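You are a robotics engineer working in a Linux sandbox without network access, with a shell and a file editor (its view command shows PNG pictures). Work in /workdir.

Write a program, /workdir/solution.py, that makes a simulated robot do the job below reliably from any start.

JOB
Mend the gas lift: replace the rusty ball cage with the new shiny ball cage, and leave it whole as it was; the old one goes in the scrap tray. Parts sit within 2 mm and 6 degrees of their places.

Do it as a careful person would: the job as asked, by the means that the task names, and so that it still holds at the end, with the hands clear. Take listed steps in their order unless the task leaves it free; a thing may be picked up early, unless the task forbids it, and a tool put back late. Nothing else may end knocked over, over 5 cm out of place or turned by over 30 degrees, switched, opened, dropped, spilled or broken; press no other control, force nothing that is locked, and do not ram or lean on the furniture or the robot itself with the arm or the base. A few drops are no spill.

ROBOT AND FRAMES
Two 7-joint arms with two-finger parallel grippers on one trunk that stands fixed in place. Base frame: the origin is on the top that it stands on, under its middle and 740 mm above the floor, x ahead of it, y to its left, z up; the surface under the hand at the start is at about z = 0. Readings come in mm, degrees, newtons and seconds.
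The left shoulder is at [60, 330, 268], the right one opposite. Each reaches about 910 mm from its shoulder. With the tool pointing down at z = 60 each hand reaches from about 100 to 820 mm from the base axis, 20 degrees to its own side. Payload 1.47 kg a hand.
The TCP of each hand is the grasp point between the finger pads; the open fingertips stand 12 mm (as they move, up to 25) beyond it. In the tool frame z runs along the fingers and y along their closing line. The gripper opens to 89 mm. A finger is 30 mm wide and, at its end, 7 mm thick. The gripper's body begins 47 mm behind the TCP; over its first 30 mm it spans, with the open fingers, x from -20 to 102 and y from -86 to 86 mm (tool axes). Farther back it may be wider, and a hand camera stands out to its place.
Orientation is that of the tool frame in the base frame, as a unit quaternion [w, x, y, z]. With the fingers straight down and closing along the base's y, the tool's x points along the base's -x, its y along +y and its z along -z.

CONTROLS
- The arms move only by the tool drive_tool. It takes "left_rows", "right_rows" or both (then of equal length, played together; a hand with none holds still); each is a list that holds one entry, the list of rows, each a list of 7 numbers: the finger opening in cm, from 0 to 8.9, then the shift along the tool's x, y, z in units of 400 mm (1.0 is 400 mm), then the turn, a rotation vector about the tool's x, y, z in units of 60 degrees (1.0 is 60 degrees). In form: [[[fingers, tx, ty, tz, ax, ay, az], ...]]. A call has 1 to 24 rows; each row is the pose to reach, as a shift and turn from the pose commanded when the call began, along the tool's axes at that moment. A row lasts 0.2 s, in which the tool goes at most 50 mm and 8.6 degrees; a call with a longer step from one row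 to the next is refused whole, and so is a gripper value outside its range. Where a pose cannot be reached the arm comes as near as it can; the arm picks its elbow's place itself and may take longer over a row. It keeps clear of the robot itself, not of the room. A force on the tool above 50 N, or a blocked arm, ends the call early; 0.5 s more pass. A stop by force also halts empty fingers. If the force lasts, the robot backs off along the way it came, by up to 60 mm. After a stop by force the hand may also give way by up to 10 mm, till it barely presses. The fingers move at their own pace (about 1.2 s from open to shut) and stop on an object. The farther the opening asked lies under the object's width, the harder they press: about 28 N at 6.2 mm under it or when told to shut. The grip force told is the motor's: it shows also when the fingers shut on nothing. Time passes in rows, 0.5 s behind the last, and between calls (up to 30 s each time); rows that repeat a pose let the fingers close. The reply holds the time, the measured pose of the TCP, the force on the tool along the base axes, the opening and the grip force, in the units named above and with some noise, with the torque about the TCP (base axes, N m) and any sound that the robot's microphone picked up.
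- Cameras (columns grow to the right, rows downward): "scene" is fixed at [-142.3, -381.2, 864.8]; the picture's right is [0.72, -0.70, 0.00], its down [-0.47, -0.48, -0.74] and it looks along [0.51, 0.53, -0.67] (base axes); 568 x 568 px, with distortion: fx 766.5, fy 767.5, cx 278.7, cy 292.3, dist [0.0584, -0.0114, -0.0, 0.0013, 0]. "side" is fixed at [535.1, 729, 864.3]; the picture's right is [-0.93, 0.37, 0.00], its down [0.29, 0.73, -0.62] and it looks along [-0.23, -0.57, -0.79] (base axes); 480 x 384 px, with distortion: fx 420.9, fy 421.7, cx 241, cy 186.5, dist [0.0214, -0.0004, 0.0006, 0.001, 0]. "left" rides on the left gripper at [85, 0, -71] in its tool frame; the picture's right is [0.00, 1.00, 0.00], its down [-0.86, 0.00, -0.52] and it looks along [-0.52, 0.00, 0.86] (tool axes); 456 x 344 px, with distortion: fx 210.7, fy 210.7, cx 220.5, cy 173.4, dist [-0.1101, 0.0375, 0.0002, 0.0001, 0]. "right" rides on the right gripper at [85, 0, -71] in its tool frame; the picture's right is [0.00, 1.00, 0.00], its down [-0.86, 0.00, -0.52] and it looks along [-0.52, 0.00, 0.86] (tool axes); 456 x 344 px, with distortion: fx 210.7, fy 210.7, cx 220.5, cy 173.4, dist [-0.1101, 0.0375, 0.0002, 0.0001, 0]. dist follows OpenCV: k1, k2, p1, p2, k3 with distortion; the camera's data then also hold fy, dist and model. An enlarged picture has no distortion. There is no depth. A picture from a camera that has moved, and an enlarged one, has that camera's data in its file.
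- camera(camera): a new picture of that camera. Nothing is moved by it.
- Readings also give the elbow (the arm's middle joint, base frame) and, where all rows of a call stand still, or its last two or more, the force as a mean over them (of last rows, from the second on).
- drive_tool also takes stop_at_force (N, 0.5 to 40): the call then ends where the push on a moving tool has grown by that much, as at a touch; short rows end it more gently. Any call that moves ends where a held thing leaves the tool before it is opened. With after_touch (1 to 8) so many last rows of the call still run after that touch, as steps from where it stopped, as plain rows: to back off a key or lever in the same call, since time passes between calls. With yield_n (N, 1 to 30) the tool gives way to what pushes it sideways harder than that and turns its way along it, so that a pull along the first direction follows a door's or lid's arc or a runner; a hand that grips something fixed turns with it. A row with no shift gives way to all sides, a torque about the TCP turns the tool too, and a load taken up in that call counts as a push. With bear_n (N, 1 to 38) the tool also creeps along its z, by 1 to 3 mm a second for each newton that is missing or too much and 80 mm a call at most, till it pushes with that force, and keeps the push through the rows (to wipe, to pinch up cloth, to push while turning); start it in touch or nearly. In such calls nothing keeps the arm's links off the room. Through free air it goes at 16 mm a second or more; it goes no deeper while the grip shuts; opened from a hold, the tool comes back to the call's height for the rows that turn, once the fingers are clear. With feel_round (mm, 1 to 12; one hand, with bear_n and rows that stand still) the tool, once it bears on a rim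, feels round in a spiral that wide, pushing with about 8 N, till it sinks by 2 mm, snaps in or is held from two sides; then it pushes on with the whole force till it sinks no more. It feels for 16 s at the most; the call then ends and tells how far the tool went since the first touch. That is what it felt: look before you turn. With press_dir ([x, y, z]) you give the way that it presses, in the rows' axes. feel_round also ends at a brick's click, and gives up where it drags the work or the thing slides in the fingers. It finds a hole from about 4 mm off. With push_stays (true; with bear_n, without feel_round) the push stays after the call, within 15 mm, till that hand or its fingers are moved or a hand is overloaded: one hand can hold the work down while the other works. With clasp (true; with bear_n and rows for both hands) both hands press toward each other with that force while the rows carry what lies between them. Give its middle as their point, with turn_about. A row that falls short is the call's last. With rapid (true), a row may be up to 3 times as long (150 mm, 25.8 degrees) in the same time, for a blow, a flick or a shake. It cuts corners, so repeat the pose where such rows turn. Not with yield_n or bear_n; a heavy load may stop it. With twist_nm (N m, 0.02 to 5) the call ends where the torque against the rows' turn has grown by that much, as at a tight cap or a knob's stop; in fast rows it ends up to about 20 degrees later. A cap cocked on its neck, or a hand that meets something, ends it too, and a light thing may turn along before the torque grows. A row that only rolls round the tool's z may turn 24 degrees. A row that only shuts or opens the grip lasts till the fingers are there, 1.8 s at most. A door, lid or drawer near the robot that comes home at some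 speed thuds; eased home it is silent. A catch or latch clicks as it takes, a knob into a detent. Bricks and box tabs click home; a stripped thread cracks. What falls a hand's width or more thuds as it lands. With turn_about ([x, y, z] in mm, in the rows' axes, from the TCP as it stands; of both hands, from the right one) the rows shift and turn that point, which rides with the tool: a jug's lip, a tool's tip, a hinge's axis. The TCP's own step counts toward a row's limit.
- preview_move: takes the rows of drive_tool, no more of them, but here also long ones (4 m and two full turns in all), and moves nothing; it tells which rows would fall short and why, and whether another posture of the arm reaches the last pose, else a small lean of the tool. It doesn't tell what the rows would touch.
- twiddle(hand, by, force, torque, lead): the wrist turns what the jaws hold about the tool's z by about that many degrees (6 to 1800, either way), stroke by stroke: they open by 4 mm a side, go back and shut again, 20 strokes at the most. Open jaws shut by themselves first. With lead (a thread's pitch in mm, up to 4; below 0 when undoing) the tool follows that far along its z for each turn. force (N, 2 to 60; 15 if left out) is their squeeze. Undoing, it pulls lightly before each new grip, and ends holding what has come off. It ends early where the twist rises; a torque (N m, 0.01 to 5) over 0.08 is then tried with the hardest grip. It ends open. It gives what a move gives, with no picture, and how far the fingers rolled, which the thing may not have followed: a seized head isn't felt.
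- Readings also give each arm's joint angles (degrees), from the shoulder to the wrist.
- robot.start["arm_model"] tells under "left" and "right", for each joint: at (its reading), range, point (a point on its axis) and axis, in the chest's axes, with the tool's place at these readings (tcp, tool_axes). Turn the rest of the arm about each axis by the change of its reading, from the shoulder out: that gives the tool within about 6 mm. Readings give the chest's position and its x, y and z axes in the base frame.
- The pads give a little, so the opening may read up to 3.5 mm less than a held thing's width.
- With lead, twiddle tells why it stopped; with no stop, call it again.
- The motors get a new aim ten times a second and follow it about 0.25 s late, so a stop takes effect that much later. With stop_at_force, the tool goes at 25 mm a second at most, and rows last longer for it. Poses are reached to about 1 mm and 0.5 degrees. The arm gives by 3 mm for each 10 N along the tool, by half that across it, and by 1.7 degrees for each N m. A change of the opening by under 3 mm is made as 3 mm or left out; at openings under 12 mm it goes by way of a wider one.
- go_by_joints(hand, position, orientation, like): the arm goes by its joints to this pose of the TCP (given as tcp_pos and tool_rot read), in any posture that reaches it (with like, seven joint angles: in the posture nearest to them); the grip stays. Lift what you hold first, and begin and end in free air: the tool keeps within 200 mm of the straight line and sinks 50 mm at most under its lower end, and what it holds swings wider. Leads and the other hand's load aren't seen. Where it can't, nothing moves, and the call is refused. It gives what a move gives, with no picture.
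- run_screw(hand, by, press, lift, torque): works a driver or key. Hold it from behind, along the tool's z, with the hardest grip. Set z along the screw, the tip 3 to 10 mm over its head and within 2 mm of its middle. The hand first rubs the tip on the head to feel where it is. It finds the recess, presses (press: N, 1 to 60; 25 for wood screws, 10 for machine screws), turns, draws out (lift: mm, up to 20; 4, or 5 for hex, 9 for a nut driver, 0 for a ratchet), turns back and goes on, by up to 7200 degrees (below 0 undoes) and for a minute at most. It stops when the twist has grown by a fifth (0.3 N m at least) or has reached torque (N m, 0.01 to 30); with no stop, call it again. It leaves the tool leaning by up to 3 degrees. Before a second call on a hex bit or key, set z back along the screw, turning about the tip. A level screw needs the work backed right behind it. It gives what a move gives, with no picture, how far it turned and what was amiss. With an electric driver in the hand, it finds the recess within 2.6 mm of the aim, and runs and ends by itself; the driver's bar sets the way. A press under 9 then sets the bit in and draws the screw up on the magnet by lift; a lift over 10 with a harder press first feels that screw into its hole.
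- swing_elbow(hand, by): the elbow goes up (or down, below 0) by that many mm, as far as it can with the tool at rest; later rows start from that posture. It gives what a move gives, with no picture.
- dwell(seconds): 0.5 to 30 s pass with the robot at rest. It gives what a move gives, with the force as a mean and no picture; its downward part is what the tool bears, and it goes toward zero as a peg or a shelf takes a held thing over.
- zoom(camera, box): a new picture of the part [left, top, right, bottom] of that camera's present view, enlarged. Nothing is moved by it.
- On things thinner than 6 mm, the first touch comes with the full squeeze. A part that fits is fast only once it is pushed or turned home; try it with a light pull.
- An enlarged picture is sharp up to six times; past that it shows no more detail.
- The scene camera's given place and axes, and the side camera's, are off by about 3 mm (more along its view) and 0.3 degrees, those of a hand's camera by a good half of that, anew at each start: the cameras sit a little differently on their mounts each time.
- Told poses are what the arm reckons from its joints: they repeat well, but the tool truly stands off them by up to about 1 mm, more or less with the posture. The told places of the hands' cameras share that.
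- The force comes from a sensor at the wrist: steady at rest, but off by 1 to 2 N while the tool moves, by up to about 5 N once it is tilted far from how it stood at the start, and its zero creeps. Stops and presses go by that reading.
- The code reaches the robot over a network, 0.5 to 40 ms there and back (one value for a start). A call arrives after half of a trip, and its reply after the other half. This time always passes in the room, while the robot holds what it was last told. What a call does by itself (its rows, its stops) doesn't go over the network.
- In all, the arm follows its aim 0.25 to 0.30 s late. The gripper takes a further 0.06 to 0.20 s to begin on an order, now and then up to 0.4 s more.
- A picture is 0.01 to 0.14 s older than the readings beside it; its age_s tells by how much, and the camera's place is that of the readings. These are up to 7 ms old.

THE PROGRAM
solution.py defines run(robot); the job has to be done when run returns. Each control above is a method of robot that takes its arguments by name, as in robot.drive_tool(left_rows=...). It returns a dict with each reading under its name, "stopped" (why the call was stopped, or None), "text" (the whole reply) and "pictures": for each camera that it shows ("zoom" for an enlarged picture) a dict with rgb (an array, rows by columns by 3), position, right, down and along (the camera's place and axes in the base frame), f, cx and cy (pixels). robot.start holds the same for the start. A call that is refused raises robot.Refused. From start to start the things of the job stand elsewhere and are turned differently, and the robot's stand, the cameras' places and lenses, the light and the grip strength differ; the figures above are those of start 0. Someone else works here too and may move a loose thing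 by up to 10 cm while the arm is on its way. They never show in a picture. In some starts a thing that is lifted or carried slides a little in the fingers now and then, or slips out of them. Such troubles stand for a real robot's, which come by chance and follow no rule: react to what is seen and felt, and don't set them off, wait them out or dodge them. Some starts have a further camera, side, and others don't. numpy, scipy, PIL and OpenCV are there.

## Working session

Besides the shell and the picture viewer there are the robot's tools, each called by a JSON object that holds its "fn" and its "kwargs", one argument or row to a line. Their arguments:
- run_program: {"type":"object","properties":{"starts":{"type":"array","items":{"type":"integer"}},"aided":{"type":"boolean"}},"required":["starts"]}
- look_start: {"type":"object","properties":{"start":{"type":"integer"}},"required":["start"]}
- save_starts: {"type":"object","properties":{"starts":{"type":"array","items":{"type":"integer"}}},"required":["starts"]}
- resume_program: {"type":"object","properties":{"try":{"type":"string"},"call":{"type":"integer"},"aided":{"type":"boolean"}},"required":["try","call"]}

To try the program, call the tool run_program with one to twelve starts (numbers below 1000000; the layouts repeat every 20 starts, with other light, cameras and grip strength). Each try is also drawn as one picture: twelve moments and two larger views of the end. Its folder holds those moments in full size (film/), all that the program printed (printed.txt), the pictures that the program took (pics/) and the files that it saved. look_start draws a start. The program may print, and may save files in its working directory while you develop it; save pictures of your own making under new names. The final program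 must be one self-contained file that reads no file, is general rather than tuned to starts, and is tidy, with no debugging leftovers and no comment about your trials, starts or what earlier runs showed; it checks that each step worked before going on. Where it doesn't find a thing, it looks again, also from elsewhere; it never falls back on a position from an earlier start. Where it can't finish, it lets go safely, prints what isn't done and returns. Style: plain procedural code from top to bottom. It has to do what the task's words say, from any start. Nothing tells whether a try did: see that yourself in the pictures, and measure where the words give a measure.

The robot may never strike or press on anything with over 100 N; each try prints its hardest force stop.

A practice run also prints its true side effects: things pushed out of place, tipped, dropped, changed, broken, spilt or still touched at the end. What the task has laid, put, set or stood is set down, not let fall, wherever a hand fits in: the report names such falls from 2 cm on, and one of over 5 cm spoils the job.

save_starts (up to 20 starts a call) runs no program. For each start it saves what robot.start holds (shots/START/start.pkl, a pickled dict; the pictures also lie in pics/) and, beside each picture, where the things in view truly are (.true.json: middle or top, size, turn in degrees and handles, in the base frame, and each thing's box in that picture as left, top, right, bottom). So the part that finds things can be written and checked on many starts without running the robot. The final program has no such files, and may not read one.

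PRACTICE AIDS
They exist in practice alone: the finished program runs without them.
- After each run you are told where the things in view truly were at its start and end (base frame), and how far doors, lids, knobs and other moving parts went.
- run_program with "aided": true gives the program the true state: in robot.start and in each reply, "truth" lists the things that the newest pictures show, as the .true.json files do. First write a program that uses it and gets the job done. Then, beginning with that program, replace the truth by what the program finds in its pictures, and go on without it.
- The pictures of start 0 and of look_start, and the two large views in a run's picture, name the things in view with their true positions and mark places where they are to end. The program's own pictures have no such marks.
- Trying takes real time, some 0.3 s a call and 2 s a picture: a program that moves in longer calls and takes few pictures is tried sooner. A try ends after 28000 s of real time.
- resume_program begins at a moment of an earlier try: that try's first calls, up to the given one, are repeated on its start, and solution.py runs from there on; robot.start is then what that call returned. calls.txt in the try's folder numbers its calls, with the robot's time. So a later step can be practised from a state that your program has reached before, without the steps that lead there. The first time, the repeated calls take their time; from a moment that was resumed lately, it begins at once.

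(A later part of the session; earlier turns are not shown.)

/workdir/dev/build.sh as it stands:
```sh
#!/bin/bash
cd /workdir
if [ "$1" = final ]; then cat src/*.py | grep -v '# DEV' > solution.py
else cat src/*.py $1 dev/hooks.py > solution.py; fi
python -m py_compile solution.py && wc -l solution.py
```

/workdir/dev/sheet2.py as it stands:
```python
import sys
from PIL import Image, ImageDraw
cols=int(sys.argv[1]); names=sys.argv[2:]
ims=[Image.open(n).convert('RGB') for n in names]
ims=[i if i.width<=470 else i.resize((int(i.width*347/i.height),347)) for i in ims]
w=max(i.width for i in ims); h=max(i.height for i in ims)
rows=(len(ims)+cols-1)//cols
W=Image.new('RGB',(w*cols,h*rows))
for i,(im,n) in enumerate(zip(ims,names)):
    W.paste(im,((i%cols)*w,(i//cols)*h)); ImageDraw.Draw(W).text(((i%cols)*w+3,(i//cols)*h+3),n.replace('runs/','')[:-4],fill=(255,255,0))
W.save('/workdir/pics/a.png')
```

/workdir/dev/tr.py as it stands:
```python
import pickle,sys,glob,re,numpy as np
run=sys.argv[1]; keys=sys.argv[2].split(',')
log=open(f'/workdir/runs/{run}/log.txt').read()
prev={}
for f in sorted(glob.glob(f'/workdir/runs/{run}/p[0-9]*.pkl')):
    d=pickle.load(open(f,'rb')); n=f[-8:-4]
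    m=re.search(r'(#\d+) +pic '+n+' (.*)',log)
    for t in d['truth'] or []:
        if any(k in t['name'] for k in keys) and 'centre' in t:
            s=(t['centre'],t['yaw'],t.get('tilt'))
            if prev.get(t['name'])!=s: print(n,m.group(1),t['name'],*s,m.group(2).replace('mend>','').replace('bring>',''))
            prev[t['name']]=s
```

```bash
cd /workdir; cat dev/off.py dev/hooks.py dev/inj.py dev/x3.py dev/lg.sh; nproc; free -g
```

```text
import sys, pickle, glob, numpy as np
from PIL import Image
src=''.join(open(f).read() for f in sorted(glob.glob('/workdir/src/*.py')))
exec(src)
np.set_printoptions(precision=2, suppress=True, linewidth=200)
def log(*a): print(*a)
LAST={}
def note(pic, part, guess, place, axis, sharp, coloured): LAST.update(place=place,axis=axis,sharp=sharp,coloured=coloured)
def dump(*a): pass
def load(run,n):
    d=pickle.load(open(f'/workdir/runs/{run}/p{n:03d}.pkl','rb')); p=dict(d['pic'],rgb=np.array(Image.open(f'/workdir/runs/{run}/p{n:03d}.png')))
    try:
        f=pickle.load(open(f'/workdir/runs/{run}/f{n:03d}.pkl','rb')); p['position']=f['position']; st.balance=f['balance']
    except FileNotFoundError: f=None
    return p,f,d

# ---------------------------------------------------------------- dev hooks
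import pickle as _pk, traceback as _tb, time as _time
from PIL import Image as _Im
np.set_printoptions(precision=2, suppress=True, linewidth=220)
_LOG = open('log.txt', 'w')
_N = [0]
def log(*a):
    print(*a, file=_LOG, flush=True)
def _stack():
    return '>'.join(f.name for f in _tb.extract_stack() if f.filename.endswith('solution.py') and not f.name.startswith('_') and f.name not in ('run', 'call', 'move', 'look', '<module>', '<lambda>', '<listcomp>'))
class _Proxy:
    def __init__(s, r): s._r = r; s.start = r.start; s.Refused = r.Refused; s.last = r.start; s.n = 0
    def __getattr__(s, name):
        fn = getattr(s._r, name)
        def call(**kw):
            try: r = fn(**kw)
            except s._r.Refused as e:
                log('REFUSED', name, str(e)[:300]); raise
            s.n += 1
            if 'right_tcp_pos' in r: s.last = r
            if name in ('camera', 'zoom'):
                _N[0] += 1
                p = r['pictures']['zoom' if name == 'zoom' else kw['camera']]
                nm = f'p{_N[0]:03d}'
                _Im.fromarray(p['rgb']).save(nm + '.png')
                _pk.dump({'pic': {k: v for k, v in p.items() if k != 'rgb'}, 'truth': r.get('truth'), 'bias': getattr(st, 'bias', None), 'last': {k: v for k, v in s.last.items() if k not in ('pictures', 'arm_model')}}, open(nm + '.pkl', 'wb'))
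                log(f'#{s.n}   pic {nm} {_stack()}')
            elif name == 'preview_move':
                if 'every row is in reach' not in r['text']: log(f'#{s.n}   preview', r['text'][:200].replace('\n', ' '))
            else:
                h = kw.get('hand') or ('left' if 'left_rows' in kw else 'right')
                w, x, y, z = r[h + '_tool_rot']
                e = Rotation.from_matrix(Rotation.from_quat([x, y, z, w]).as_matrix() @ np.diag([-1., 1, -1])).as_euler('ZYX', degrees=True)
                extra = ' | '.join(l[:160] for l in r['text'].split('\n') if l.strip() and not l.startswith(('left', 'right', 'chest', 'clock', 'head', 'stopped in')))
                log(f"#{s.n} [{r['clock']:.1f}] {_stack()} {h[0]} p={r[h+'_tcp_pos']} ypr={e.round(1)} F={r[h+'_contact_force']} g={r[h+'_finger_gap']}/{r[h+'_gripper_force']} J={np.round(r[h+'_joint angles']).astype(int)}" + (f" STOP {r['stopped'][:90]}" if r['stopped'] else '') + (' >> ' + extra if extra else ''))
            return r
        return call
_run = run
def run(robot):
    try: _run(_Proxy(robot))
    except Exception:
        log(_tb.format_exc()); print(_tb.format_exc()[-600:])
_M = [0]
def note(pic, part, guess, place, axis, sharp, coloured):
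    log(f'   FIT p{_N[0]:03d} {part.name} guess={guess} got={place} axis={axis} sharp={sharp:.2f} col={coloured:.2f}')
    im = np.ascontiguousarray(pic['rgb']).copy()
    pts = project(pic, place + outline(part, pic['position'] - place, axis)[0])
    for u, v in pts[::2]: cv2.circle(im, (int(round(u)), int(round(v))), 1, (0, 255, 255), -1)
    cv2.putText(im, f'{part.name} {sharp:.2f} {coloured:.2f}', (4, im.shape[0] - 6), 0, .5, (255, 255, 0), 1)
    _M[0] += 1
    _Im.fromarray(im).save(f'f{_N[0]:03d}.png')
    _pk.dump(dict(part=part.name, guess=guess, place=place, axis=axis, position=pic['position'], balance=st.balance), open(f'f{_N[0]:03d}.pkl', 'wb'))
def dump(name, a):
    _Im.fromarray(np.clip(np.sqrt(a / 270) * 255, 0, 255).astype(np.uint8)).save(name + '.png')

# fault injection: open the fingers in the k-th flight leg of a chosen carry
CHOICES = [('cap', 1), ('tube', 1), ('upper race', 1), ('rusty cage', 1), ('shiny cage', 1), ('upper race', 2), ('tube', 2), ('cap', 2)]
PICK = None
_drive, _take = drive, take
INJ = SimpleNamespace(rng=None, target=None, count={}, legs=0, done=False)
def take(part):
    if INJ.rng is None:
        INJ.rng = np.random.default_rng(int(st.robot.start['pictures']['right']['rgb'].sum()))
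        pick = PICK or range(8)
        INJ.target = CHOICES[pick[INJ.rng.integers(len(pick))]]
        INJ.where = INJ.rng.uniform(10, 280)
        log('INJECT plan', INJ.target, INJ.where)
    INJ.armed = False
    _take(part)
    INJ.count[part.name] = INJ.count.get(part.name, 0) + 1
    INJ.armed = (part.name, INJ.count[part.name]) == INJ.target and not INJ.done
    INJ.path = 0
def drive(steps, **how):
    if st.held and getattr(INJ, 'armed', False) and not INJ.done and not how:
        d = [norm(s[:3]) * 400 for s in steps]
        if INJ.path + d[-1] > INJ.where:
            k = next(i for i in range(len(d)) if INJ.path + d[i] > INJ.where)
            part, st.held = st.held, None
            _drive(steps[:k + 1])
            log('INJECT drop', part.name, tool_pose()[0])
            INJ.done = True
            st.opening = 2 * part.radius + 8; _drive([np.zeros(6)])
            st.held, st.opening = part, 0
            return _drive([np.zeros(6)])
        INJ.path += d[-1]
    return _drive(steps, **how)

# experiment: put the shiny cage in tight places and fetch it again
def _drop_at(kind, rng):
    def put(part):
        if kind == 'corner':
            loc = np.array([50, 35]) * rng.choice([-1, 1], 2); z = 60
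        if kind == 'wall':
            loc = np.array([51, rng.uniform(-20, 20)]) * rng.choice([-1, 1], 2); z = 60
        if kind in ('corner', 'wall'):
            xy = st.tray.middle + turn('z', st.tray.yaw)[:2, :2] @ loc
        if kind == 'block':
            a = rng.integers(4) * np.pi / 2; xy = st.block[:2] + 42 * np.array([np.cos(a), np.sin(a)]); z = 45
        if kind == 'lift':
            a = rng.uniform(0, 6.28); xy = st.lift[:2] + rng.uniform(42, 75) * np.array([np.cos(a), np.sin(a)]); z = 205
        fly(np.r_[xy, z] - down(st.yaw) @ st.hang, down(st.yaw))
        log('INJECT drop', kind, xy)
        st.held = None; set_fingers(2 * part.radius + 6); move_z(st.aim[2] + 30); part.place = None
    return put
def _exp():
    rng = np.random.default_rng(int(st.robot.start['pictures']['right']['rgb'].sum()))
    st.block = SHINY.place.copy()
    for kind in ('corner', 'block', 'wall', 'lift', 'lift'):
        def go():
            locate(SHINY); take(SHINY); _drop_at(kind, rng)(SHINY)
        attempt(go)
        print('--', kind)
        attempt(bring, SHINY, park)
        st.spots.clear()
STEPS[1:] = [('exp', _exp)]
#!/bin/bash
# lg.sh RUN [pattern]
grep -E "${2:-.}" /workdir/runs/$1/log.txt | sed 's/mend>//; s/bring>//; s/ J=\[[^]]*\]//; s/>drive//; s/stopped in row [0-9]* (right hand): //; s/the force on the tool changed.*/force/; s/axis=\[0. 0. 1.\] //' | cut -c1-${3:-170}
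2
               total        used        free      shared  buff/cache   available
Mem:               3           0           3           0           0           3
Swap:              0           0           0
```

```bash
cd /workdir; sed -i 's/^ims=\[\]$/ims=[]\nfor p in PARTS: p.place,p.axis=None,UP/' dev/t4.py; python dev/t4.py 029_start{49..52} 027_start4{1..8} 025_start{13..20}
```

```text
029_start49 under 46 wrist clearance 58
029_start50 under 0 wrist clearance 58
029_start51 under 0 wrist clearance 58
029_start52 under 0 wrist clearance 58
027_start41 under 0 wrist clearance 58
027_start42 under 0 wrist clearance 58
027_start43 under 0 wrist clearance 58
027_start44 under 0 wrist clearance 58
027_start45 under 0 wrist clearance 58
027_start48 under 0 wrist clearance 58
025_start13 under 0 wrist clearance 58
025_start14 under 0 wrist clearance 58
025_start15 under 0 wrist clearance 58
025_start16 under 17 wrist clearance 58
025_start17 under 0 wrist clearance 58
025_start18 under 0 wrist clearance 58
025_start19 under 0 wrist clearance 58
```

View /workdir/pics/a.png

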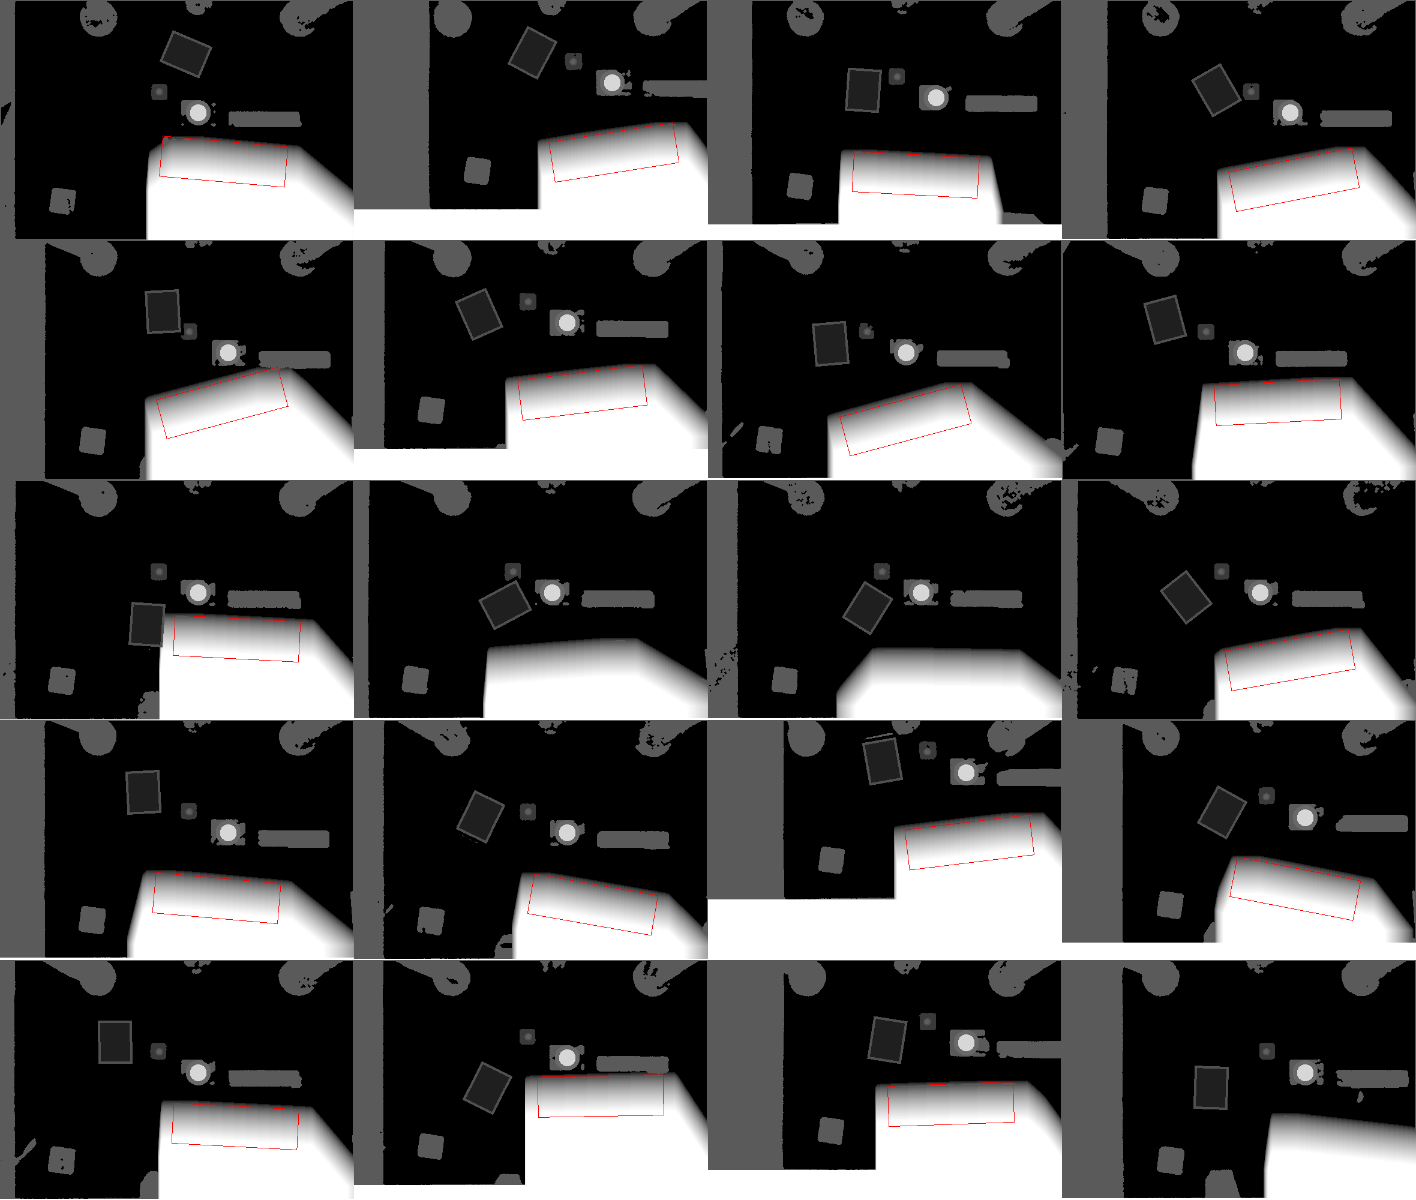

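```bash
cd /workdir; dev/build.sh
```

```text
1190 solution.py
```

{"fn": "run_program", "kwargs": {
  "starts": [60,61,62,63,64,65,66,67,68,69,70,71],
  "aided": true
}}

```text
start 60: the program ran to its end; ended at 328 s after 304 calls; force stops 0; side effects: none; picture: runs/030_start60/film.png
truly, at the start (base frame, mm): shiny ball cage middle [305.0, 20.0, 25.0], turned -90.0 degrees; lift tube middle [375.0, 150.0, 107.0], turned -90.0 degrees; end washer middle [375.0, 150.0, 171.0], turned -90.0 degrees; retaining cap middle [375.0, 150.0, 183.0], turned -90.0 degrees; scrap tray top [425.0, -164.0, 4.0], turned -92.0 degrees; leaflet middle [638.0, 270.0, 133.0], turned -97.0 degrees
truly, at the end (base frame, mm): shiny ball cage middle [375.0, 150.0, 160.0], turned -89.0 degrees; lift tube middle [374.0, 150.0, 107.0], turned -86.0 degrees; end washer middle [375.0, 150.0, 171.0], turned -87.0 degrees; retaining cap middle [375.0, 150.0, 183.0], turned -89.0 degrees; rusty ball cage middle [428.0, -161.0, 7.0], turned 74.0 degrees; scrap tray top [425.0, -160.0, 4.0], turned -92.0 degrees; scrap tray middle [425.0, -160.0, 13.0], turned -92.0 degrees
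Done.

start 61: the program ran to its end; ended at 279 s after 252 calls; force stops 0; side effects: none; picture: runs/030_start61/film.png
truly, at the start (base frame, mm): shiny ball cage middle [305.0, -30.0, 25.0], turned -90.0 degrees; lift tube middle [375.0, 100.0, 107.0], turned -90.0 degrees; end washer middle [375.0, 100.0, 171.0], turned -90.0 degrees; retaining cap middle [375.0, 100.0, 183.0], turned -90.0 degrees; scrap tray top [238.0, -118.0, 4.0], turned 93.0 degrees; leaflet middle [570.0, 86.0, 133.0], turned -75.0 degrees; scrap tray middle [238.0, -118.0, 13.0], turned 93.0 degrees
truly, at the end (base frame, mm): shiny ball cage middle [375.0, 100.0, 160.0], turned -21.0 degrees; lift tube middle [375.0, 100.0, 107.0], turned -89.0 degrees; end washer middle [375.0, 100.0, 171.0], turned -89.0 degrees; retaining cap middle [375.0, 100.0, 183.0], turned -86.0 degrees; rusty ball cage middle [239.0, -118.0, 7.0], turned -90.0 degrees; scrap tray top [238.0, -118.0, 4.0], turned 93.0 degrees; scrap tray middle [238.0, -118.0, 13.0], turned 93.0 degrees; leaflet middle [570.0, 86.0, 133.0], turned -75.0 degrees
Done.

start 62: the program ran to its end; ended at 88 s after 77 calls; force stops 0; side effects: none; picture: runs/030_start62/film.png
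truly, at the start (base frame, mm): shiny ball cage middle [205.0, -80.0, 25.0], turned -90.0 degrees; lift tube middle [275.0, 50.0, 107.0], turned -90.0 degrees; end washer middle [275.0, 50.0, 171.0], turned -90.0 degrees; retaining cap middle [275.0, 50.0, 183.0], turned -90.0 degrees; scrap tray top [247.0, -244.0, 4.0], turned -66.0 degrees; leaflet middle [536.0, 104.0, 133.0], turned -83.0 degrees; scrap tray middle [247.0, -244.0, 13.0], turned -66.0 degrees
truly, at the end (base frame, mm): rubber buffer middle [275.0, 50.0, 145.0], turned -90.0 degrees; bearing race middle [275.0, 50.0, 156.0], turned -90.0 degrees; shiny ball cage middle [205.0, -80.0, 25.0], turned -90.0 degrees; bearing race middle [275.0, 50.0, 164.0], turned -90.0 degrees; lift tube middle [275.0, 50.0, 107.0], turned -90.0 degrees; end washer middle [275.0, 50.0, 171.0], turned -90.0 degrees; retaining cap middle [169.0, 61.0, 9.0], turned -88.0 degrees; scrap tray top [247.0, -244.0, 4.0], turned -66.0 degrees; leaflet middle [536.0, 104.0, 133.0], turned -83.0 degrees; scrap tray middle [247.0, -244.0, 13.0], turned -66.0 degrees; pen pot middle [595.0, 540.0, 49.0], turned -90.0 degrees
Stopped: there is no room for the tube. Not done: taking off the tube, taking off the upper race, scrapping the rusty cage, seating the lower race, seating the shiny cage, seating the upper race, seating the tube, seating the end washer, seating the cap, the last look.

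start 63: the program ran to its end; ended at 703 s after 604 calls; force stops 0; side effects: none; picture: runs/030_start63/film.png
truly, at the start (base frame, mm): shiny ball cage middle [305.0, -130.0, 25.0], turned -90.0 degrees; lift tube middle [375.0, 0.0, 107.0], turned -90.0 degrees; end washer middle [375.0, 0.0, 171.0], turned -90.0 degrees; retaining cap middle [375.0, 0.0, 183.0], turned -90.0 degrees; scrap tray top [345.0, -252.0, 4.0], turned -85.0 degrees; leaflet middle [627.0, 5.0, 133.0], turned -75.0 degrees; scrap tray middle [345.0, -252.0, 13.0], turned -85.0 degrees
truly, at the end (base frame, mm): shiny ball cage middle [375.0, 0.0, 160.0], turned -82.0 degrees; lift tube middle [375.0, 0.0, 107.0], turned -89.0 degrees; end washer middle [375.0, 0.0, 171.0], turned -89.0 degrees; retaining cap middle [375.0, 0.0, 183.0], turned 67.0 degrees; rusty ball cage middle [348.0, -252.0, 7.0], turned -89.0 degrees; scrap tray top [345.0, -252.0, 4.0], turned -85.0 degrees; scrap tray middle [345.0, -252.0, 13.0], turned -85.0 degrees; leaflet middle [627.0, 5.0, 133.0], turned -75.0 degrees
Once more: the cap slipped out of the fingers.
Once more: the cap lay in a tight place.
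Once more: the cap lay in a tight place.
Once more: the cap lay in a tight place.
Once more: the cap lay in a tight place.
Once more: the cap lay in a tight place.
Once more: the cap lay in a tight place.
Once more: the cap lay in a tight place.
Once more: the cap has to be stood up first.
Once more: the cap has to be stood up first.
Once more: the cap has to be stood up first.
Done.

start 64: the program ran to its end; ended at 284 s after 254 calls; force stops 0; side effects: none; picture: runs/030_start64/film.png
truly, at the start (base frame, mm): shiny ball cage middle [305.0, -180.0, 25.0], turned -90.0 degrees; lift tube middle [375.0, -50.0, 107.0], turned -90.0 degrees; end washer middle [375.0, -50.0, 171.0], turned -90.0 degrees; retaining cap middle [375.0, -50.0, 183.0], turned -90.0 degrees; scrap tray top [265.0, -317.0, 4.0], turned -75.0 degrees; leaflet middle [568.0, 60.0, 133.0], turned -87.0 degrees
truly, at the end (base frame, mm): shiny ball cage middle [375.0, -50.0, 160.0], turned -89.0 degrees; lift tube middle [375.0, -50.0, 107.0], turned -90.0 degrees; end washer middle [375.0, -50.0, 171.0], turned -91.0 degrees; retaining cap middle [375.0, -50.0, 183.0], turned -89.0 degrees; rusty ball cage middle [264.0, -319.0, 7.0], turned -90.0 degrees; scrap tray top [265.0, -317.0, 4.0], turned -75.0 degrees; leaflet middle [568.0, 60.0, 133.0], turned -87.0 degrees; scrap tray middle [265.0, -317.0, 13.0], turned -75.0 degrees
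Done.

start 65: the program ran to its end; ended at 530 s after 556 calls; force stops 0; side effects: none; picture: runs/030_start65/film.png
truly, at the start (base frame, mm): shiny ball cage middle [305.0, -130.0, 25.0], turned -90.0 degrees; lift tube middle [375.0, 0.0, 107.0], turned -90.0 degrees; end washer middle [375.0, 0.0, 171.0], turned -90.0 degrees; retaining cap middle [375.0, 0.0, 183.0], turned -90.0 degrees; scrap tray top [481.0, -171.0, 4.0], turned -94.0 degrees; leaflet middle [556.0, 127.0, 133.0], turned -93.0 degrees
truly, at the end (base frame, mm): rubber buffer middle [375.0, 0.0, 145.0], turned -91.0 degrees; bearing race middle [375.0, 0.0, 156.0], turned -91.0 degrees; shiny ball cage middle [305.0, -130.0, 25.0], turned -90.0 degrees; bearing race middle [269.0, 10.0, 19.0], turned -90.0 degrees; lift tube middle [321.0, 120.0, 63.0], turned -90.0 degrees; end washer middle [321.0, 120.0, 127.0], turned -90.0 degrees; retaining cap middle [269.0, 10.0, 9.0], turned -90.0 degrees; rusty ball cage middle [281.0, 210.0, 3.0], turned -82.0 degrees; scrap tray top [481.0, -171.0, 4.0], turned -94.0 degrees; leaflet middle [556.0, 127.0, 133.0], turned -93.0 degrees; scrap tray middle [481.0, -171.0, 13.0], turned -94.0 degrees
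Once more: the hand does not fit where the rusty cage is to go.
Once more: the hand does not fit where the rusty cage is to go.
Once more: the hand does not fit where the rusty cage is to go.
Once more: the hand does not fit where the rusty cage is to go.
Once more: the hand does not fit where the rusty cage is to go.
Once more: the hand does not fit where the rusty cage is to go.
Once more: the hand does not fit where the rusty cage is to go.
Once more: the hand does not fit where the rusty cage is to go.
Once more: the hand does not fit where the rusty cage is to go.
Once more: the hand does not fit where the rusty cage is to go.
Once more: the hand does not fit where the rusty cage is to go.
Once more: the hand does not fit where the rusty cage is to go.
Once more: the hand does not fit where the rusty cage is to go.
Once more: the hand does not fit where the rusty cage is to go.
Stopped: it went amiss too often. Not done: scrapping the rusty cage, seating the lower race, seating the shiny cage, seating the upper race, seating the tube, seating the end washer, seating the cap, the last look.

start 66: the program ran to its end; ended at 359 s after 328 calls; force stops 0; side effects: none; picture: runs/030_start66/film.png
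truly, at the start (base frame, mm): shiny ball cage middle [305.0, -130.0, 25.0], turned -90.0 degrees; lift tube middle [375.0, 0.0, 107.0], turned -90.0 degrees; end washer middle [375.0, 0.0, 171.0], turned -90.0 degrees; retaining cap middle [375.0, 0.0, 183.0], turned -90.0 degrees; scrap tray top [416.0, -157.0, 4.0], turned 28.0 degrees
truly, at the end (base frame, mm): shiny ball cage middle [375.0, 0.0, 160.0], turned -88.0 degrees; lift tube middle [375.0, 0.0, 107.0], turned -90.0 degrees; end washer middle [375.0, 0.0, 171.0], turned -90.0 degrees; retaining cap middle [375.0, 0.0, 183.0], turned -89.0 degrees; rusty ball cage middle [417.0, -161.0, 7.0], turned -84.0 degrees; scrap tray top [416.0, -157.0, 4.0], turned 28.0 degrees; scrap tray middle [416.0, -157.0, 13.0], turned 28.0 degrees
Once more: the rusty cage did not come free.
Once more: the rusty cage did not come free.
Once more: the rusty cage did not come free.
Once more: the rusty cage did not come free.
Once more: the rusty cage did not come free.
Done.

start 67: the program ran to its end; ended at 302 s after 270 calls; force stops 0; side effects: none; picture: runs/030_start67/film.png
truly, at the start (base frame, mm): shiny ball cage middle [305.0, -80.0, 25.0], turned -90.0 degrees; lift tube middle [375.0, 50.0, 107.0], turned -90.0 degrees; end washer middle [375.0, 50.0, 171.0], turned -90.0 degrees; retaining cap middle [375.0, 50.0, 183.0], turned -90.0 degrees; scrap tray top [426.0, -129.0, 4.0], turned -122.0 degrees; scrap tray middle [426.0, -129.0, 13.0], turned -122.0 degrees
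truly, at the end (base frame, mm): shiny ball cage middle [375.0, 50.0, 160.0], turned -88.0 degrees; lift tube middle [375.0, 50.0, 107.0], turned -89.0 degrees; end washer middle [375.0, 50.0, 171.0], turned -89.0 degrees; retaining cap middle [375.0, 50.0, 183.0], turned -89.0 degrees; rusty ball cage middle [429.0, -132.0, 7.0], turned -90.0 degrees; scrap tray top [426.0, -129.0, 4.0], turned -122.0 degrees; scrap tray middle [426.0, -129.0, 13.0], turned -122.0 degrees
Once more: the rusty cage did not come free.
Done.

start 68: the program ran to its end; ended at 265 s after 242 calls; force stops 0; side effects: gl tube on the floor; gl washer on the floor; picture: runs/030_start68/film.png
truly, at the start (base frame, mm): shiny ball cage middle [305.0, -130.0, 25.0], turned -90.0 degrees; lift tube middle [375.0, 0.0, 107.0], turned -90.0 degrees; end washer middle [375.0, 0.0, 171.0], turned -90.0 degrees; retaining cap middle [375.0, 0.0, 183.0], turned -90.0 degrees; scrap tray top [390.0, -247.0, 4.0], turned -52.0 degrees; scrap tray middle [390.0, -247.0, 13.0], turned -52.0 degrees; leaflet middle [627.0, 104.0, 133.0], turned -80.0 degrees
truly, at the end (base frame, mm): rubber buffer middle [375.0, 0.0, 145.0], turned -88.0 degrees; bearing race middle [375.0, 0.0, 156.0], turned -88.0 degrees; shiny ball cage middle [375.0, 0.0, 160.0], turned -88.0 degrees; bearing race middle [375.0, 0.0, 165.0], turned -89.0 degrees; lift tube middle [-293.0, 246.0, -715.0], turned 106.0 degrees; end washer middle [180.0, 609.0, -738.0], turned 125.0 degrees; retaining cap middle [448.0, -70.0, 9.0], turned -90.0 degrees; rusty ball cage middle [390.0, -247.0, 7.0], turned -90.0 degrees; scrap tray top [390.0, -247.0, 4.0], turned -52.0 degrees; scrap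 tray middle [390.0, -247.0, 13.0], turned -52.0 degrees
Once more: the tube slipped out of the fingers.
Stopped: the tube was not found within reach. Not done: seating the tube, seating the end washer, seating the cap, the last look.

start 69: the program ran to its end; ended at 292 s after 261 calls; force stops 0; side effects: none; picture: runs/030_start69/film.png
truly, at the start (base frame, mm): shiny ball cage middle [305.0, -130.0, 25.0], turned -90.0 degrees; lift tube middle [375.0, 0.0, 107.0], turned -90.0 degrees; end washer middle [375.0, 0.0, 171.0], turned -90.0 degrees; retaining cap middle [375.0, 0.0, 183.0], turned -90.0 degrees; scrap tray top [180.0, -41.0, 4.0], turned -23.0 degrees; leaflet middle [566.0, 82.0, 133.0], turned -95.0 degrees
truly, at the end (base frame, mm): shiny ball cage middle [375.0, 0.0, 160.0], turned -90.0 degrees; lift tube middle [375.0, 0.0, 107.0], turned -89.0 degrees; end washer middle [375.0, 0.0, 171.0], turned -89.0 degrees; retaining cap middle [375.0, 0.0, 183.0], turned -89.0 degrees; rusty ball cage middle [178.0, -42.0, 7.0], turned -90.0 degrees; scrap tray top [180.0, -41.0, 4.0], turned -23.0 degrees; scrap tray middle [180.0, -41.0, 13.0], turned -23.0 degrees; leaflet middle [566.0, 82.0, 133.0], turned -95.0 degrees
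Done.

start 70: the program ran to its end; ended at 294 s after 260 calls; force stops 0; side effects: none; picture: runs/030_start70/film.png
truly, at the start (base frame, mm): shiny ball cage middle [205.0, 70.0, 25.0], turned -90.0 degrees; lift tube middle [275.0, 200.0, 107.0], turned -90.0 degrees; end washer middle [275.0, 200.0, 171.0], turned -90.0 degrees; retaining cap middle [275.0, 200.0, 183.0], turned -90.0 degrees; scrap tray top [175.0, -66.0, 4.0], turned -118.0 degrees; leaflet middle [535.0, 210.0, 133.0], turned -81.0 degrees
truly, at the end (base frame, mm): shiny ball cage middle [275.0, 200.0, 160.0], turned -86.0 degrees; lift tube middle [275.0, 200.0, 107.0], turned -86.0 degrees; end washer middle [275.0, 200.0, 171.0], turned -85.0 degrees; retaining cap middle [275.0, 200.0, 183.0], turned -89.0 degrees; rusty ball cage middle [180.0, -69.0, 7.0], turned -88.0 degrees; scrap tray top [175.0, -66.0, 4.0], turned -118.0 degrees; scrap tray middle [175.0, -66.0, 13.0], turned -118.0 degrees
Done.

start 71: the program ran to its end; ended at 288 s after 258 calls; force stops 0; side effects: none; picture: runs/030_start71/film.png
truly, at the start (base frame, mm): shiny ball cage middle [255.0, -30.0, 25.0], turned -90.0 degrees; lift tube middle [325.0, 100.0, 107.0], turned -90.0 degrees; end washer middle [325.0, 100.0, 171.0], turned -90.0 degrees; retaining cap middle [325.0, 100.0, 183.0], turned -90.0 degrees; scrap tray top [300.0, -143.0, 4.0], turned -94.0 degrees; leaflet middle [610.0, 30.0, 133.0], turned -93.0 degrees
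truly, at the end (base frame, mm): shiny ball cage middle [325.0, 100.0, 160.0], turned -83.0 degrees; lift tube middle [325.0, 100.0, 107.0], turned -90.0 degrees; end washer middle [325.0, 100.0, 171.0], turned -90.0 degrees; retaining cap middle [325.0, 100.0, 183.0], turned -89.0 degrees; rusty ball cage middle [301.0, -144.0, 7.0], turned -80.0 degrees; scrap tray top [300.0, -143.0, 4.0], turned -94.0 degrees; scrap tray middle [300.0, -143.0, 13.0], turned -94.0 degrees; leaflet middle [610.0, 30.0, 133.0], turned -93.0 degrees
Done.
```

```bash
cd /workdir; dev/lg.sh 030_start62 '.' 200 | tail -32; python dev/sheet2.py 3 runs/030_start62/map.png runs/030_start65/map.png runs/030_start68/map.png
```

```text
#52 [51.6] attempt>park>set_down r p=[168.8, 60.0, 38.2] ypr=[-7.6 -0.3  0. ] F=[-0.1, -0.1, -0.3] g=19.6/27.8
#53 [52.7] attempt>park>set_down>lower>move_z r p=[169.1, 60.6, 31.3] ypr=[-7.6 -0.3  0. ] F=[0.0, 0.0, 0.0] g=19.6/27.8
#54 [54.6] attempt>park>set_down>lower>move_z r p=[169.3, 60.8, 26.5] ypr=[-7.6 -0.3  0. ] F=[-0.3, -0.2, 0.3] g=19.6/27.6 STOP force
#55 [55.8] attempt>park>set_down>let_go>set_fingers r p=[169.3, 60.8, 26.4] ypr=[-7.6 -0.3  0. ] F=[-0.3, -0.3, 0.0] g=29.9/0.1
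#56 [57.1] attempt>park>set_down>let_go>move_z r p=[169.7, 60.2, 66.2] ypr=[-7.6 -0.3  0. ] F=[-0.2, 0.0, -0.3] g=29.9/0.1
#58 [58.1] attempt>lies_at>inspect>hover>fly r p=[170.2, 58.8, 77.5] ypr=[-7.6  0.1  0.2] F=[-0.1, -0.2, -0.2] g=29.9/0.1
#59   pic p013 attempt>lies_at>inspect>hover
   FIT p013 cap guess=[170.    60.    17.64] got=[169.78  61.07  17.12] sharp=0.95 col=1.00
   mouth cap 265.0 266.5 0.99 seen 0.86
   PUT cap [170.    60.    17.64] [169.78  61.07  17.12]
#60 [60.2] attempt>locate>inspect>hover>fly r p=[170.1, 59.3, 220.6] ypr=[-7.6  0.1  0.2] F=[-0.3, -0.1, -0.4] g=60.0/0.0
#61 [61.7] attempt>locate>inspect>hover>fly r p=[276.7, 51.1, 229.4] ypr=[-7.6  0.2  0.1] F=[-0.2, -0.1, -0.3] g=60.0/0.1
#62   pic p014 attempt>locate>inspect>hover
   FIT p014 tube guess=[275.56  51.46 169.44] got=[275.45  49.99 169.24] sharp=0.96 col=1.00
#63 [62.7] attempt>take>grip>set_fingers r p=[276.4, 51.0, 229.4] ypr=[-7.6  0.2  0.1] F=[-0.2, -0.1, -0.2] g=60.0/0.1
#64 [63.9] attempt>take>grip>fly r p=[275.4, 49.2, 197.6] ypr=[-7.6  0.2  0.1] F=[0.1, -0.3, 0.0] g=60.0/0.1
#65 [66.0] attempt>take>grip>lower>move_z r p=[276.0, 49.6, 167.8] ypr=[-7.6  0.1  0.2] F=[-0.1, -0.1, -0.4] g=60.0/0.1
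#66 [68.0] attempt>take>grip>lower>move_z r p=[275.9, 49.5, 161.5] ypr=[-7.6  0.2  0.1] F=[-0.3, -0.4, -0.5] g=60.0/0.1
#67 [68.9] attempt>take>grip>trim r p=[275.9, 49.6, 161.6] ypr=[-7.6  0.2  0.1] F=[-0.2, -0.1, -0.3] g=60.0/0.0
#68 [69.9] attempt>take>grip>trim r p=[275.8, 49.7, 162.9] ypr=[-7.6  0.1  0.2] F=[-0.4, -0.3, -0.2] g=60.0/0.0
#69 [71.8] attempt>take>grip>set_fingers r p=[275.9, 49.8, 162.8] ypr=[-7.6  0.1  0.2] F=[-0.4, -0.2, -0.3] g=49.6/26.7
#70 [73.5] attempt>take>move_z r p=[275.5, 49.7, 186.4] ypr=[-7.6  0.1  0.2] F=[-0.2, -0.2, -3.4] g=49.6/27.4
#71 [76.3] attempt>take>move_z r p=[276.5, 49.4, 332.8] ypr=[-7.6  0.1  0.2] F=[0.1, 0.2, -3.4] g=49.6/27.1
#72   pic p015 attempt>take>check_hold
   FIT p015 tube guess=[276.05  49.59 339.24] got=[276.42  49.35 338.96] axis=[-0.  0.  1.] sharp=0.80 col=0.87
   hang tube [ 0.49  0.16 -6.44] -> [ 0.09 -0.03 -6.16] axis [ 0.  0. -1.]
FAILED there is no room for the tube
#73 [82.0] give_up>lower>move_z r p=[275.9, 48.9, 213.4] ypr=[-7.6  0.1  0.2] F=[-0.2, 0.0, -3.1] g=49.6/28.0
#74 [85.0] give_up>lower>move_z r p=[275.9, 49.4, 162.8] ypr=[-7.6  0.1  0.2] F=[-0.3, -0.1, -2.6] g=49.6/27.6 STOP force
#75 [86.0] give_up>lower>move_z r p=[275.8, 49.4, 162.8] ypr=[-7.6  0.1  0.2] F=[-0.3, -0.1, -2.6] g=49.6/27.2 STOP force
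#76 [86.9] give_up>let_go>set_fingers r p=[275.9, 49.5, 162.9] ypr=[-7.6  0.1  0.2] F=[-0.2, -0.3, -0.1] g=59.2/0.1
#77 [88.3] give_up>let_go>move_z r p=[276.1, 49.8, 203.1] ypr=[-7.6  0.1  0.2] F=[-0.3, 0.0, -0.6] g=59.2/0.1
```

```bash
cd /workdir; dev/lg.sh 030_start68 '.' 220 | grep -n -B22 -A6 'AGAIN' | cut -c1-230; python dev/tr.py 030_start68 'lift tube' | tail -20
```

```text
223-#190 [205.4] attempt>mount>thread>slide_on>lower>move_z r p=[377.1, 0.2, 184.1] ypr=[-7.6  0.1  0.1] F=[-0.9, -1.1, 3.9] g=25.6/28.2
224-#191 [207.0] attempt>mount>thread>let_go>set_fingers r p=[377.1, 0.1, 184.1] ypr=[-7.6  0.1  0.1] F=[-0.2, -0.4, 0.3] g=35.6/0.0
225-#192 [208.2] attempt>mount>thread>let_go>move_z r p=[375.9, -0.0, 222.6] ypr=[-7.6  0.1  0.1] F=[0.2, -0.7, -0.1] g=35.6/0.2
226-#193 [209.2] attempt>mount>lies_at>inspect>hover>fly r p=[376.0, -0.2, 224.7] ypr=[-7.6  0.1  0.1] F=[0.0, 0.0, 0.2] g=35.6/0.0
227-#194   pic p039 attempt>mount>lies_at>inspect>hover
228-   FIT p039 upper race guess=[376.3   -0.35 165.14] got=[376.09  -0.03 164.98] sharp=0.80 col=0.74
229-   PUT upper race [376.3   -0.35 165.14] [376.09  -0.03 164.98]
230-#196 [211.3] attempt>mount>locate>inspect>hover>fly r p=[331.0, 110.6, 221.3] ypr=[-7.6  0.1  0.1] F=[0.0, -0.4, 0.1] g=59.5/0.0
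231-#197 [212.4] attempt>mount>locate>inspect>hover>fly r p=[330.9, 110.7, 182.9] ypr=[-7.6  0.1  0.1] F=[0.1, -0.7, 0.3] g=59.5/0.1
232-#198   pic p040 attempt>mount>locate>inspect>hover
233-   FIT p040 tube guess=[331.09 110.78 123.95] got=[330.99 110.43 124.29] sharp=0.96 col=1.00
234-#200 [213.5] attempt>mount>take>grip>set_fingers r p=[331.0, 110.7, 183.3] ypr=[-7.6  0.1  0.1] F=[-0.1, -0.5, 0.3] g=59.5/0.0
235-#201 [214.7] attempt>mount>take>grip>fly r p=[330.5, 110.5, 152.9] ypr=[-7.6  0.1  0.1] F=[0.1, -0.5, 0.2] g=59.5/0.1
236-#202 [216.9] attempt>mount>take>grip>lower>move_z r p=[330.7, 110.6, 122.4] ypr=[-7.6  0.1  0.1] F=[0.1, -0.2, 0.3] g=59.5/0.1
237-#203 [218.7] attempt>mount>take>grip>lower>move_z r p=[330.8, 110.7, 116.9] ypr=[-7.6  0.1  0.1] F=[0.0, -0.3, 0.1] g=59.5/0.1
238-#204 [219.7] attempt>mount>take>grip>trim r p=[330.8, 110.7, 117.0] ypr=[-7.6  0.1  0.1] F=[0.1, -0.2, 0.2] g=59.5/0.1
239-#205 [221.4] attempt>mount>take>grip>set_fingers r p=[330.9, 110.7, 117.1] ypr=[-7.6  0.1  0.1] F=[0.0, 0.5, 0.2] g=49.7/27.3
240-#206 [223.2] attempt>mount>take>move_z r p=[330.9, 110.2, 141.2] ypr=[-7.6  0.1  0.1] F=[0.1, -0.3, -2.9] g=49.7/27.8
241-#207   pic p041 attempt>mount>take>check_hold
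242-   FIT p041 tube guess=[330.99 109.93 148.39] got=[331.08 109.79 148.33] axis=[ 0. -0.  1.] sharp=0.83 col=0.89
243-   hang tube [-0.1  -0.24 -7.19] -> [-0.21 -0.37 -7.13] axis [-0.  0. -1.]
244-#208 [225.0] attempt>mount>thread>fly r p=[330.8, 110.7, 258.1] ypr=[-7.6 -0.1  0. ] F=[-0.2, -0.3, -0.1] g=4.8/0.9 STOP the held thing left the tool; the commanded pose is now the
245:AGAIN the tube slipped out of the fingers
246-#209 [226.2] attempt>let_go>set_fingers r p=[330.7, 110.7, 258.1] ypr=[-7.6 -0.2 -0.1] F=[0.0, -0.4, -0.3] g=14.8/0.1 >> heard: thud
247-#210 [227.6] attempt>let_go>move_z r p=[330.7, 110.5, 298.1] ypr=[-7.6 -0.2 -0.1] F=[0.2, -0.2, 0.2] g=14.8/0.0
248-#212 [230.0] attempt>mount>locate>search>surveys>survey>fly r p=[299.8, -100.4, 370.7] ypr=[ 0.1 24.8  0.2] F=[-0.1, -0.6, 0.2] g=88.8/0.0 >> heard: thud, thud
249-#213   pic p042 attempt>mount>locate>search>surveys>survey
250-#214   pic p043 attempt>mount>locate>search>sightings
251-   FIT p043 tube guess=[414.    20.   124.34] got=[393.38   2.05 124.94] sharp=0.35 col=0.18
p001 #5 lift tube [375.0, 0.0, 107.0] -90.0 0 attempt>prepare>explore>survey
p016 #73 lift tube [375.0, 0.0, 277.0] -90.0 0 attempt>take>check_hold
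p017 #79 lift tube [330.0, 111.0, 94.0] -90.0 0 attempt>park>set_down>check_hold
p018 #87 lift tube [329.0, 111.0, 63.0] -90.0 0 attempt>lies_at>inspect>hover
p041 #207 lift tube [329.0, 110.0, 87.0] -90.0 0 attempt>mount>take>check_hold
p042 #213 lift tube [-286.0, 220.0, -715.0] 106.0 90 attempt>mount>locate>search>surveys>survey
p043 #214 lift tube [-288.0, 228.0, -715.0] 106.0 90 attempt>mount>locate>search>sightings
p044 #217 lift tube [-293.0, 246.0, -715.0] 106.0 90 attempt>mount>locate>search>surveys>survey
```

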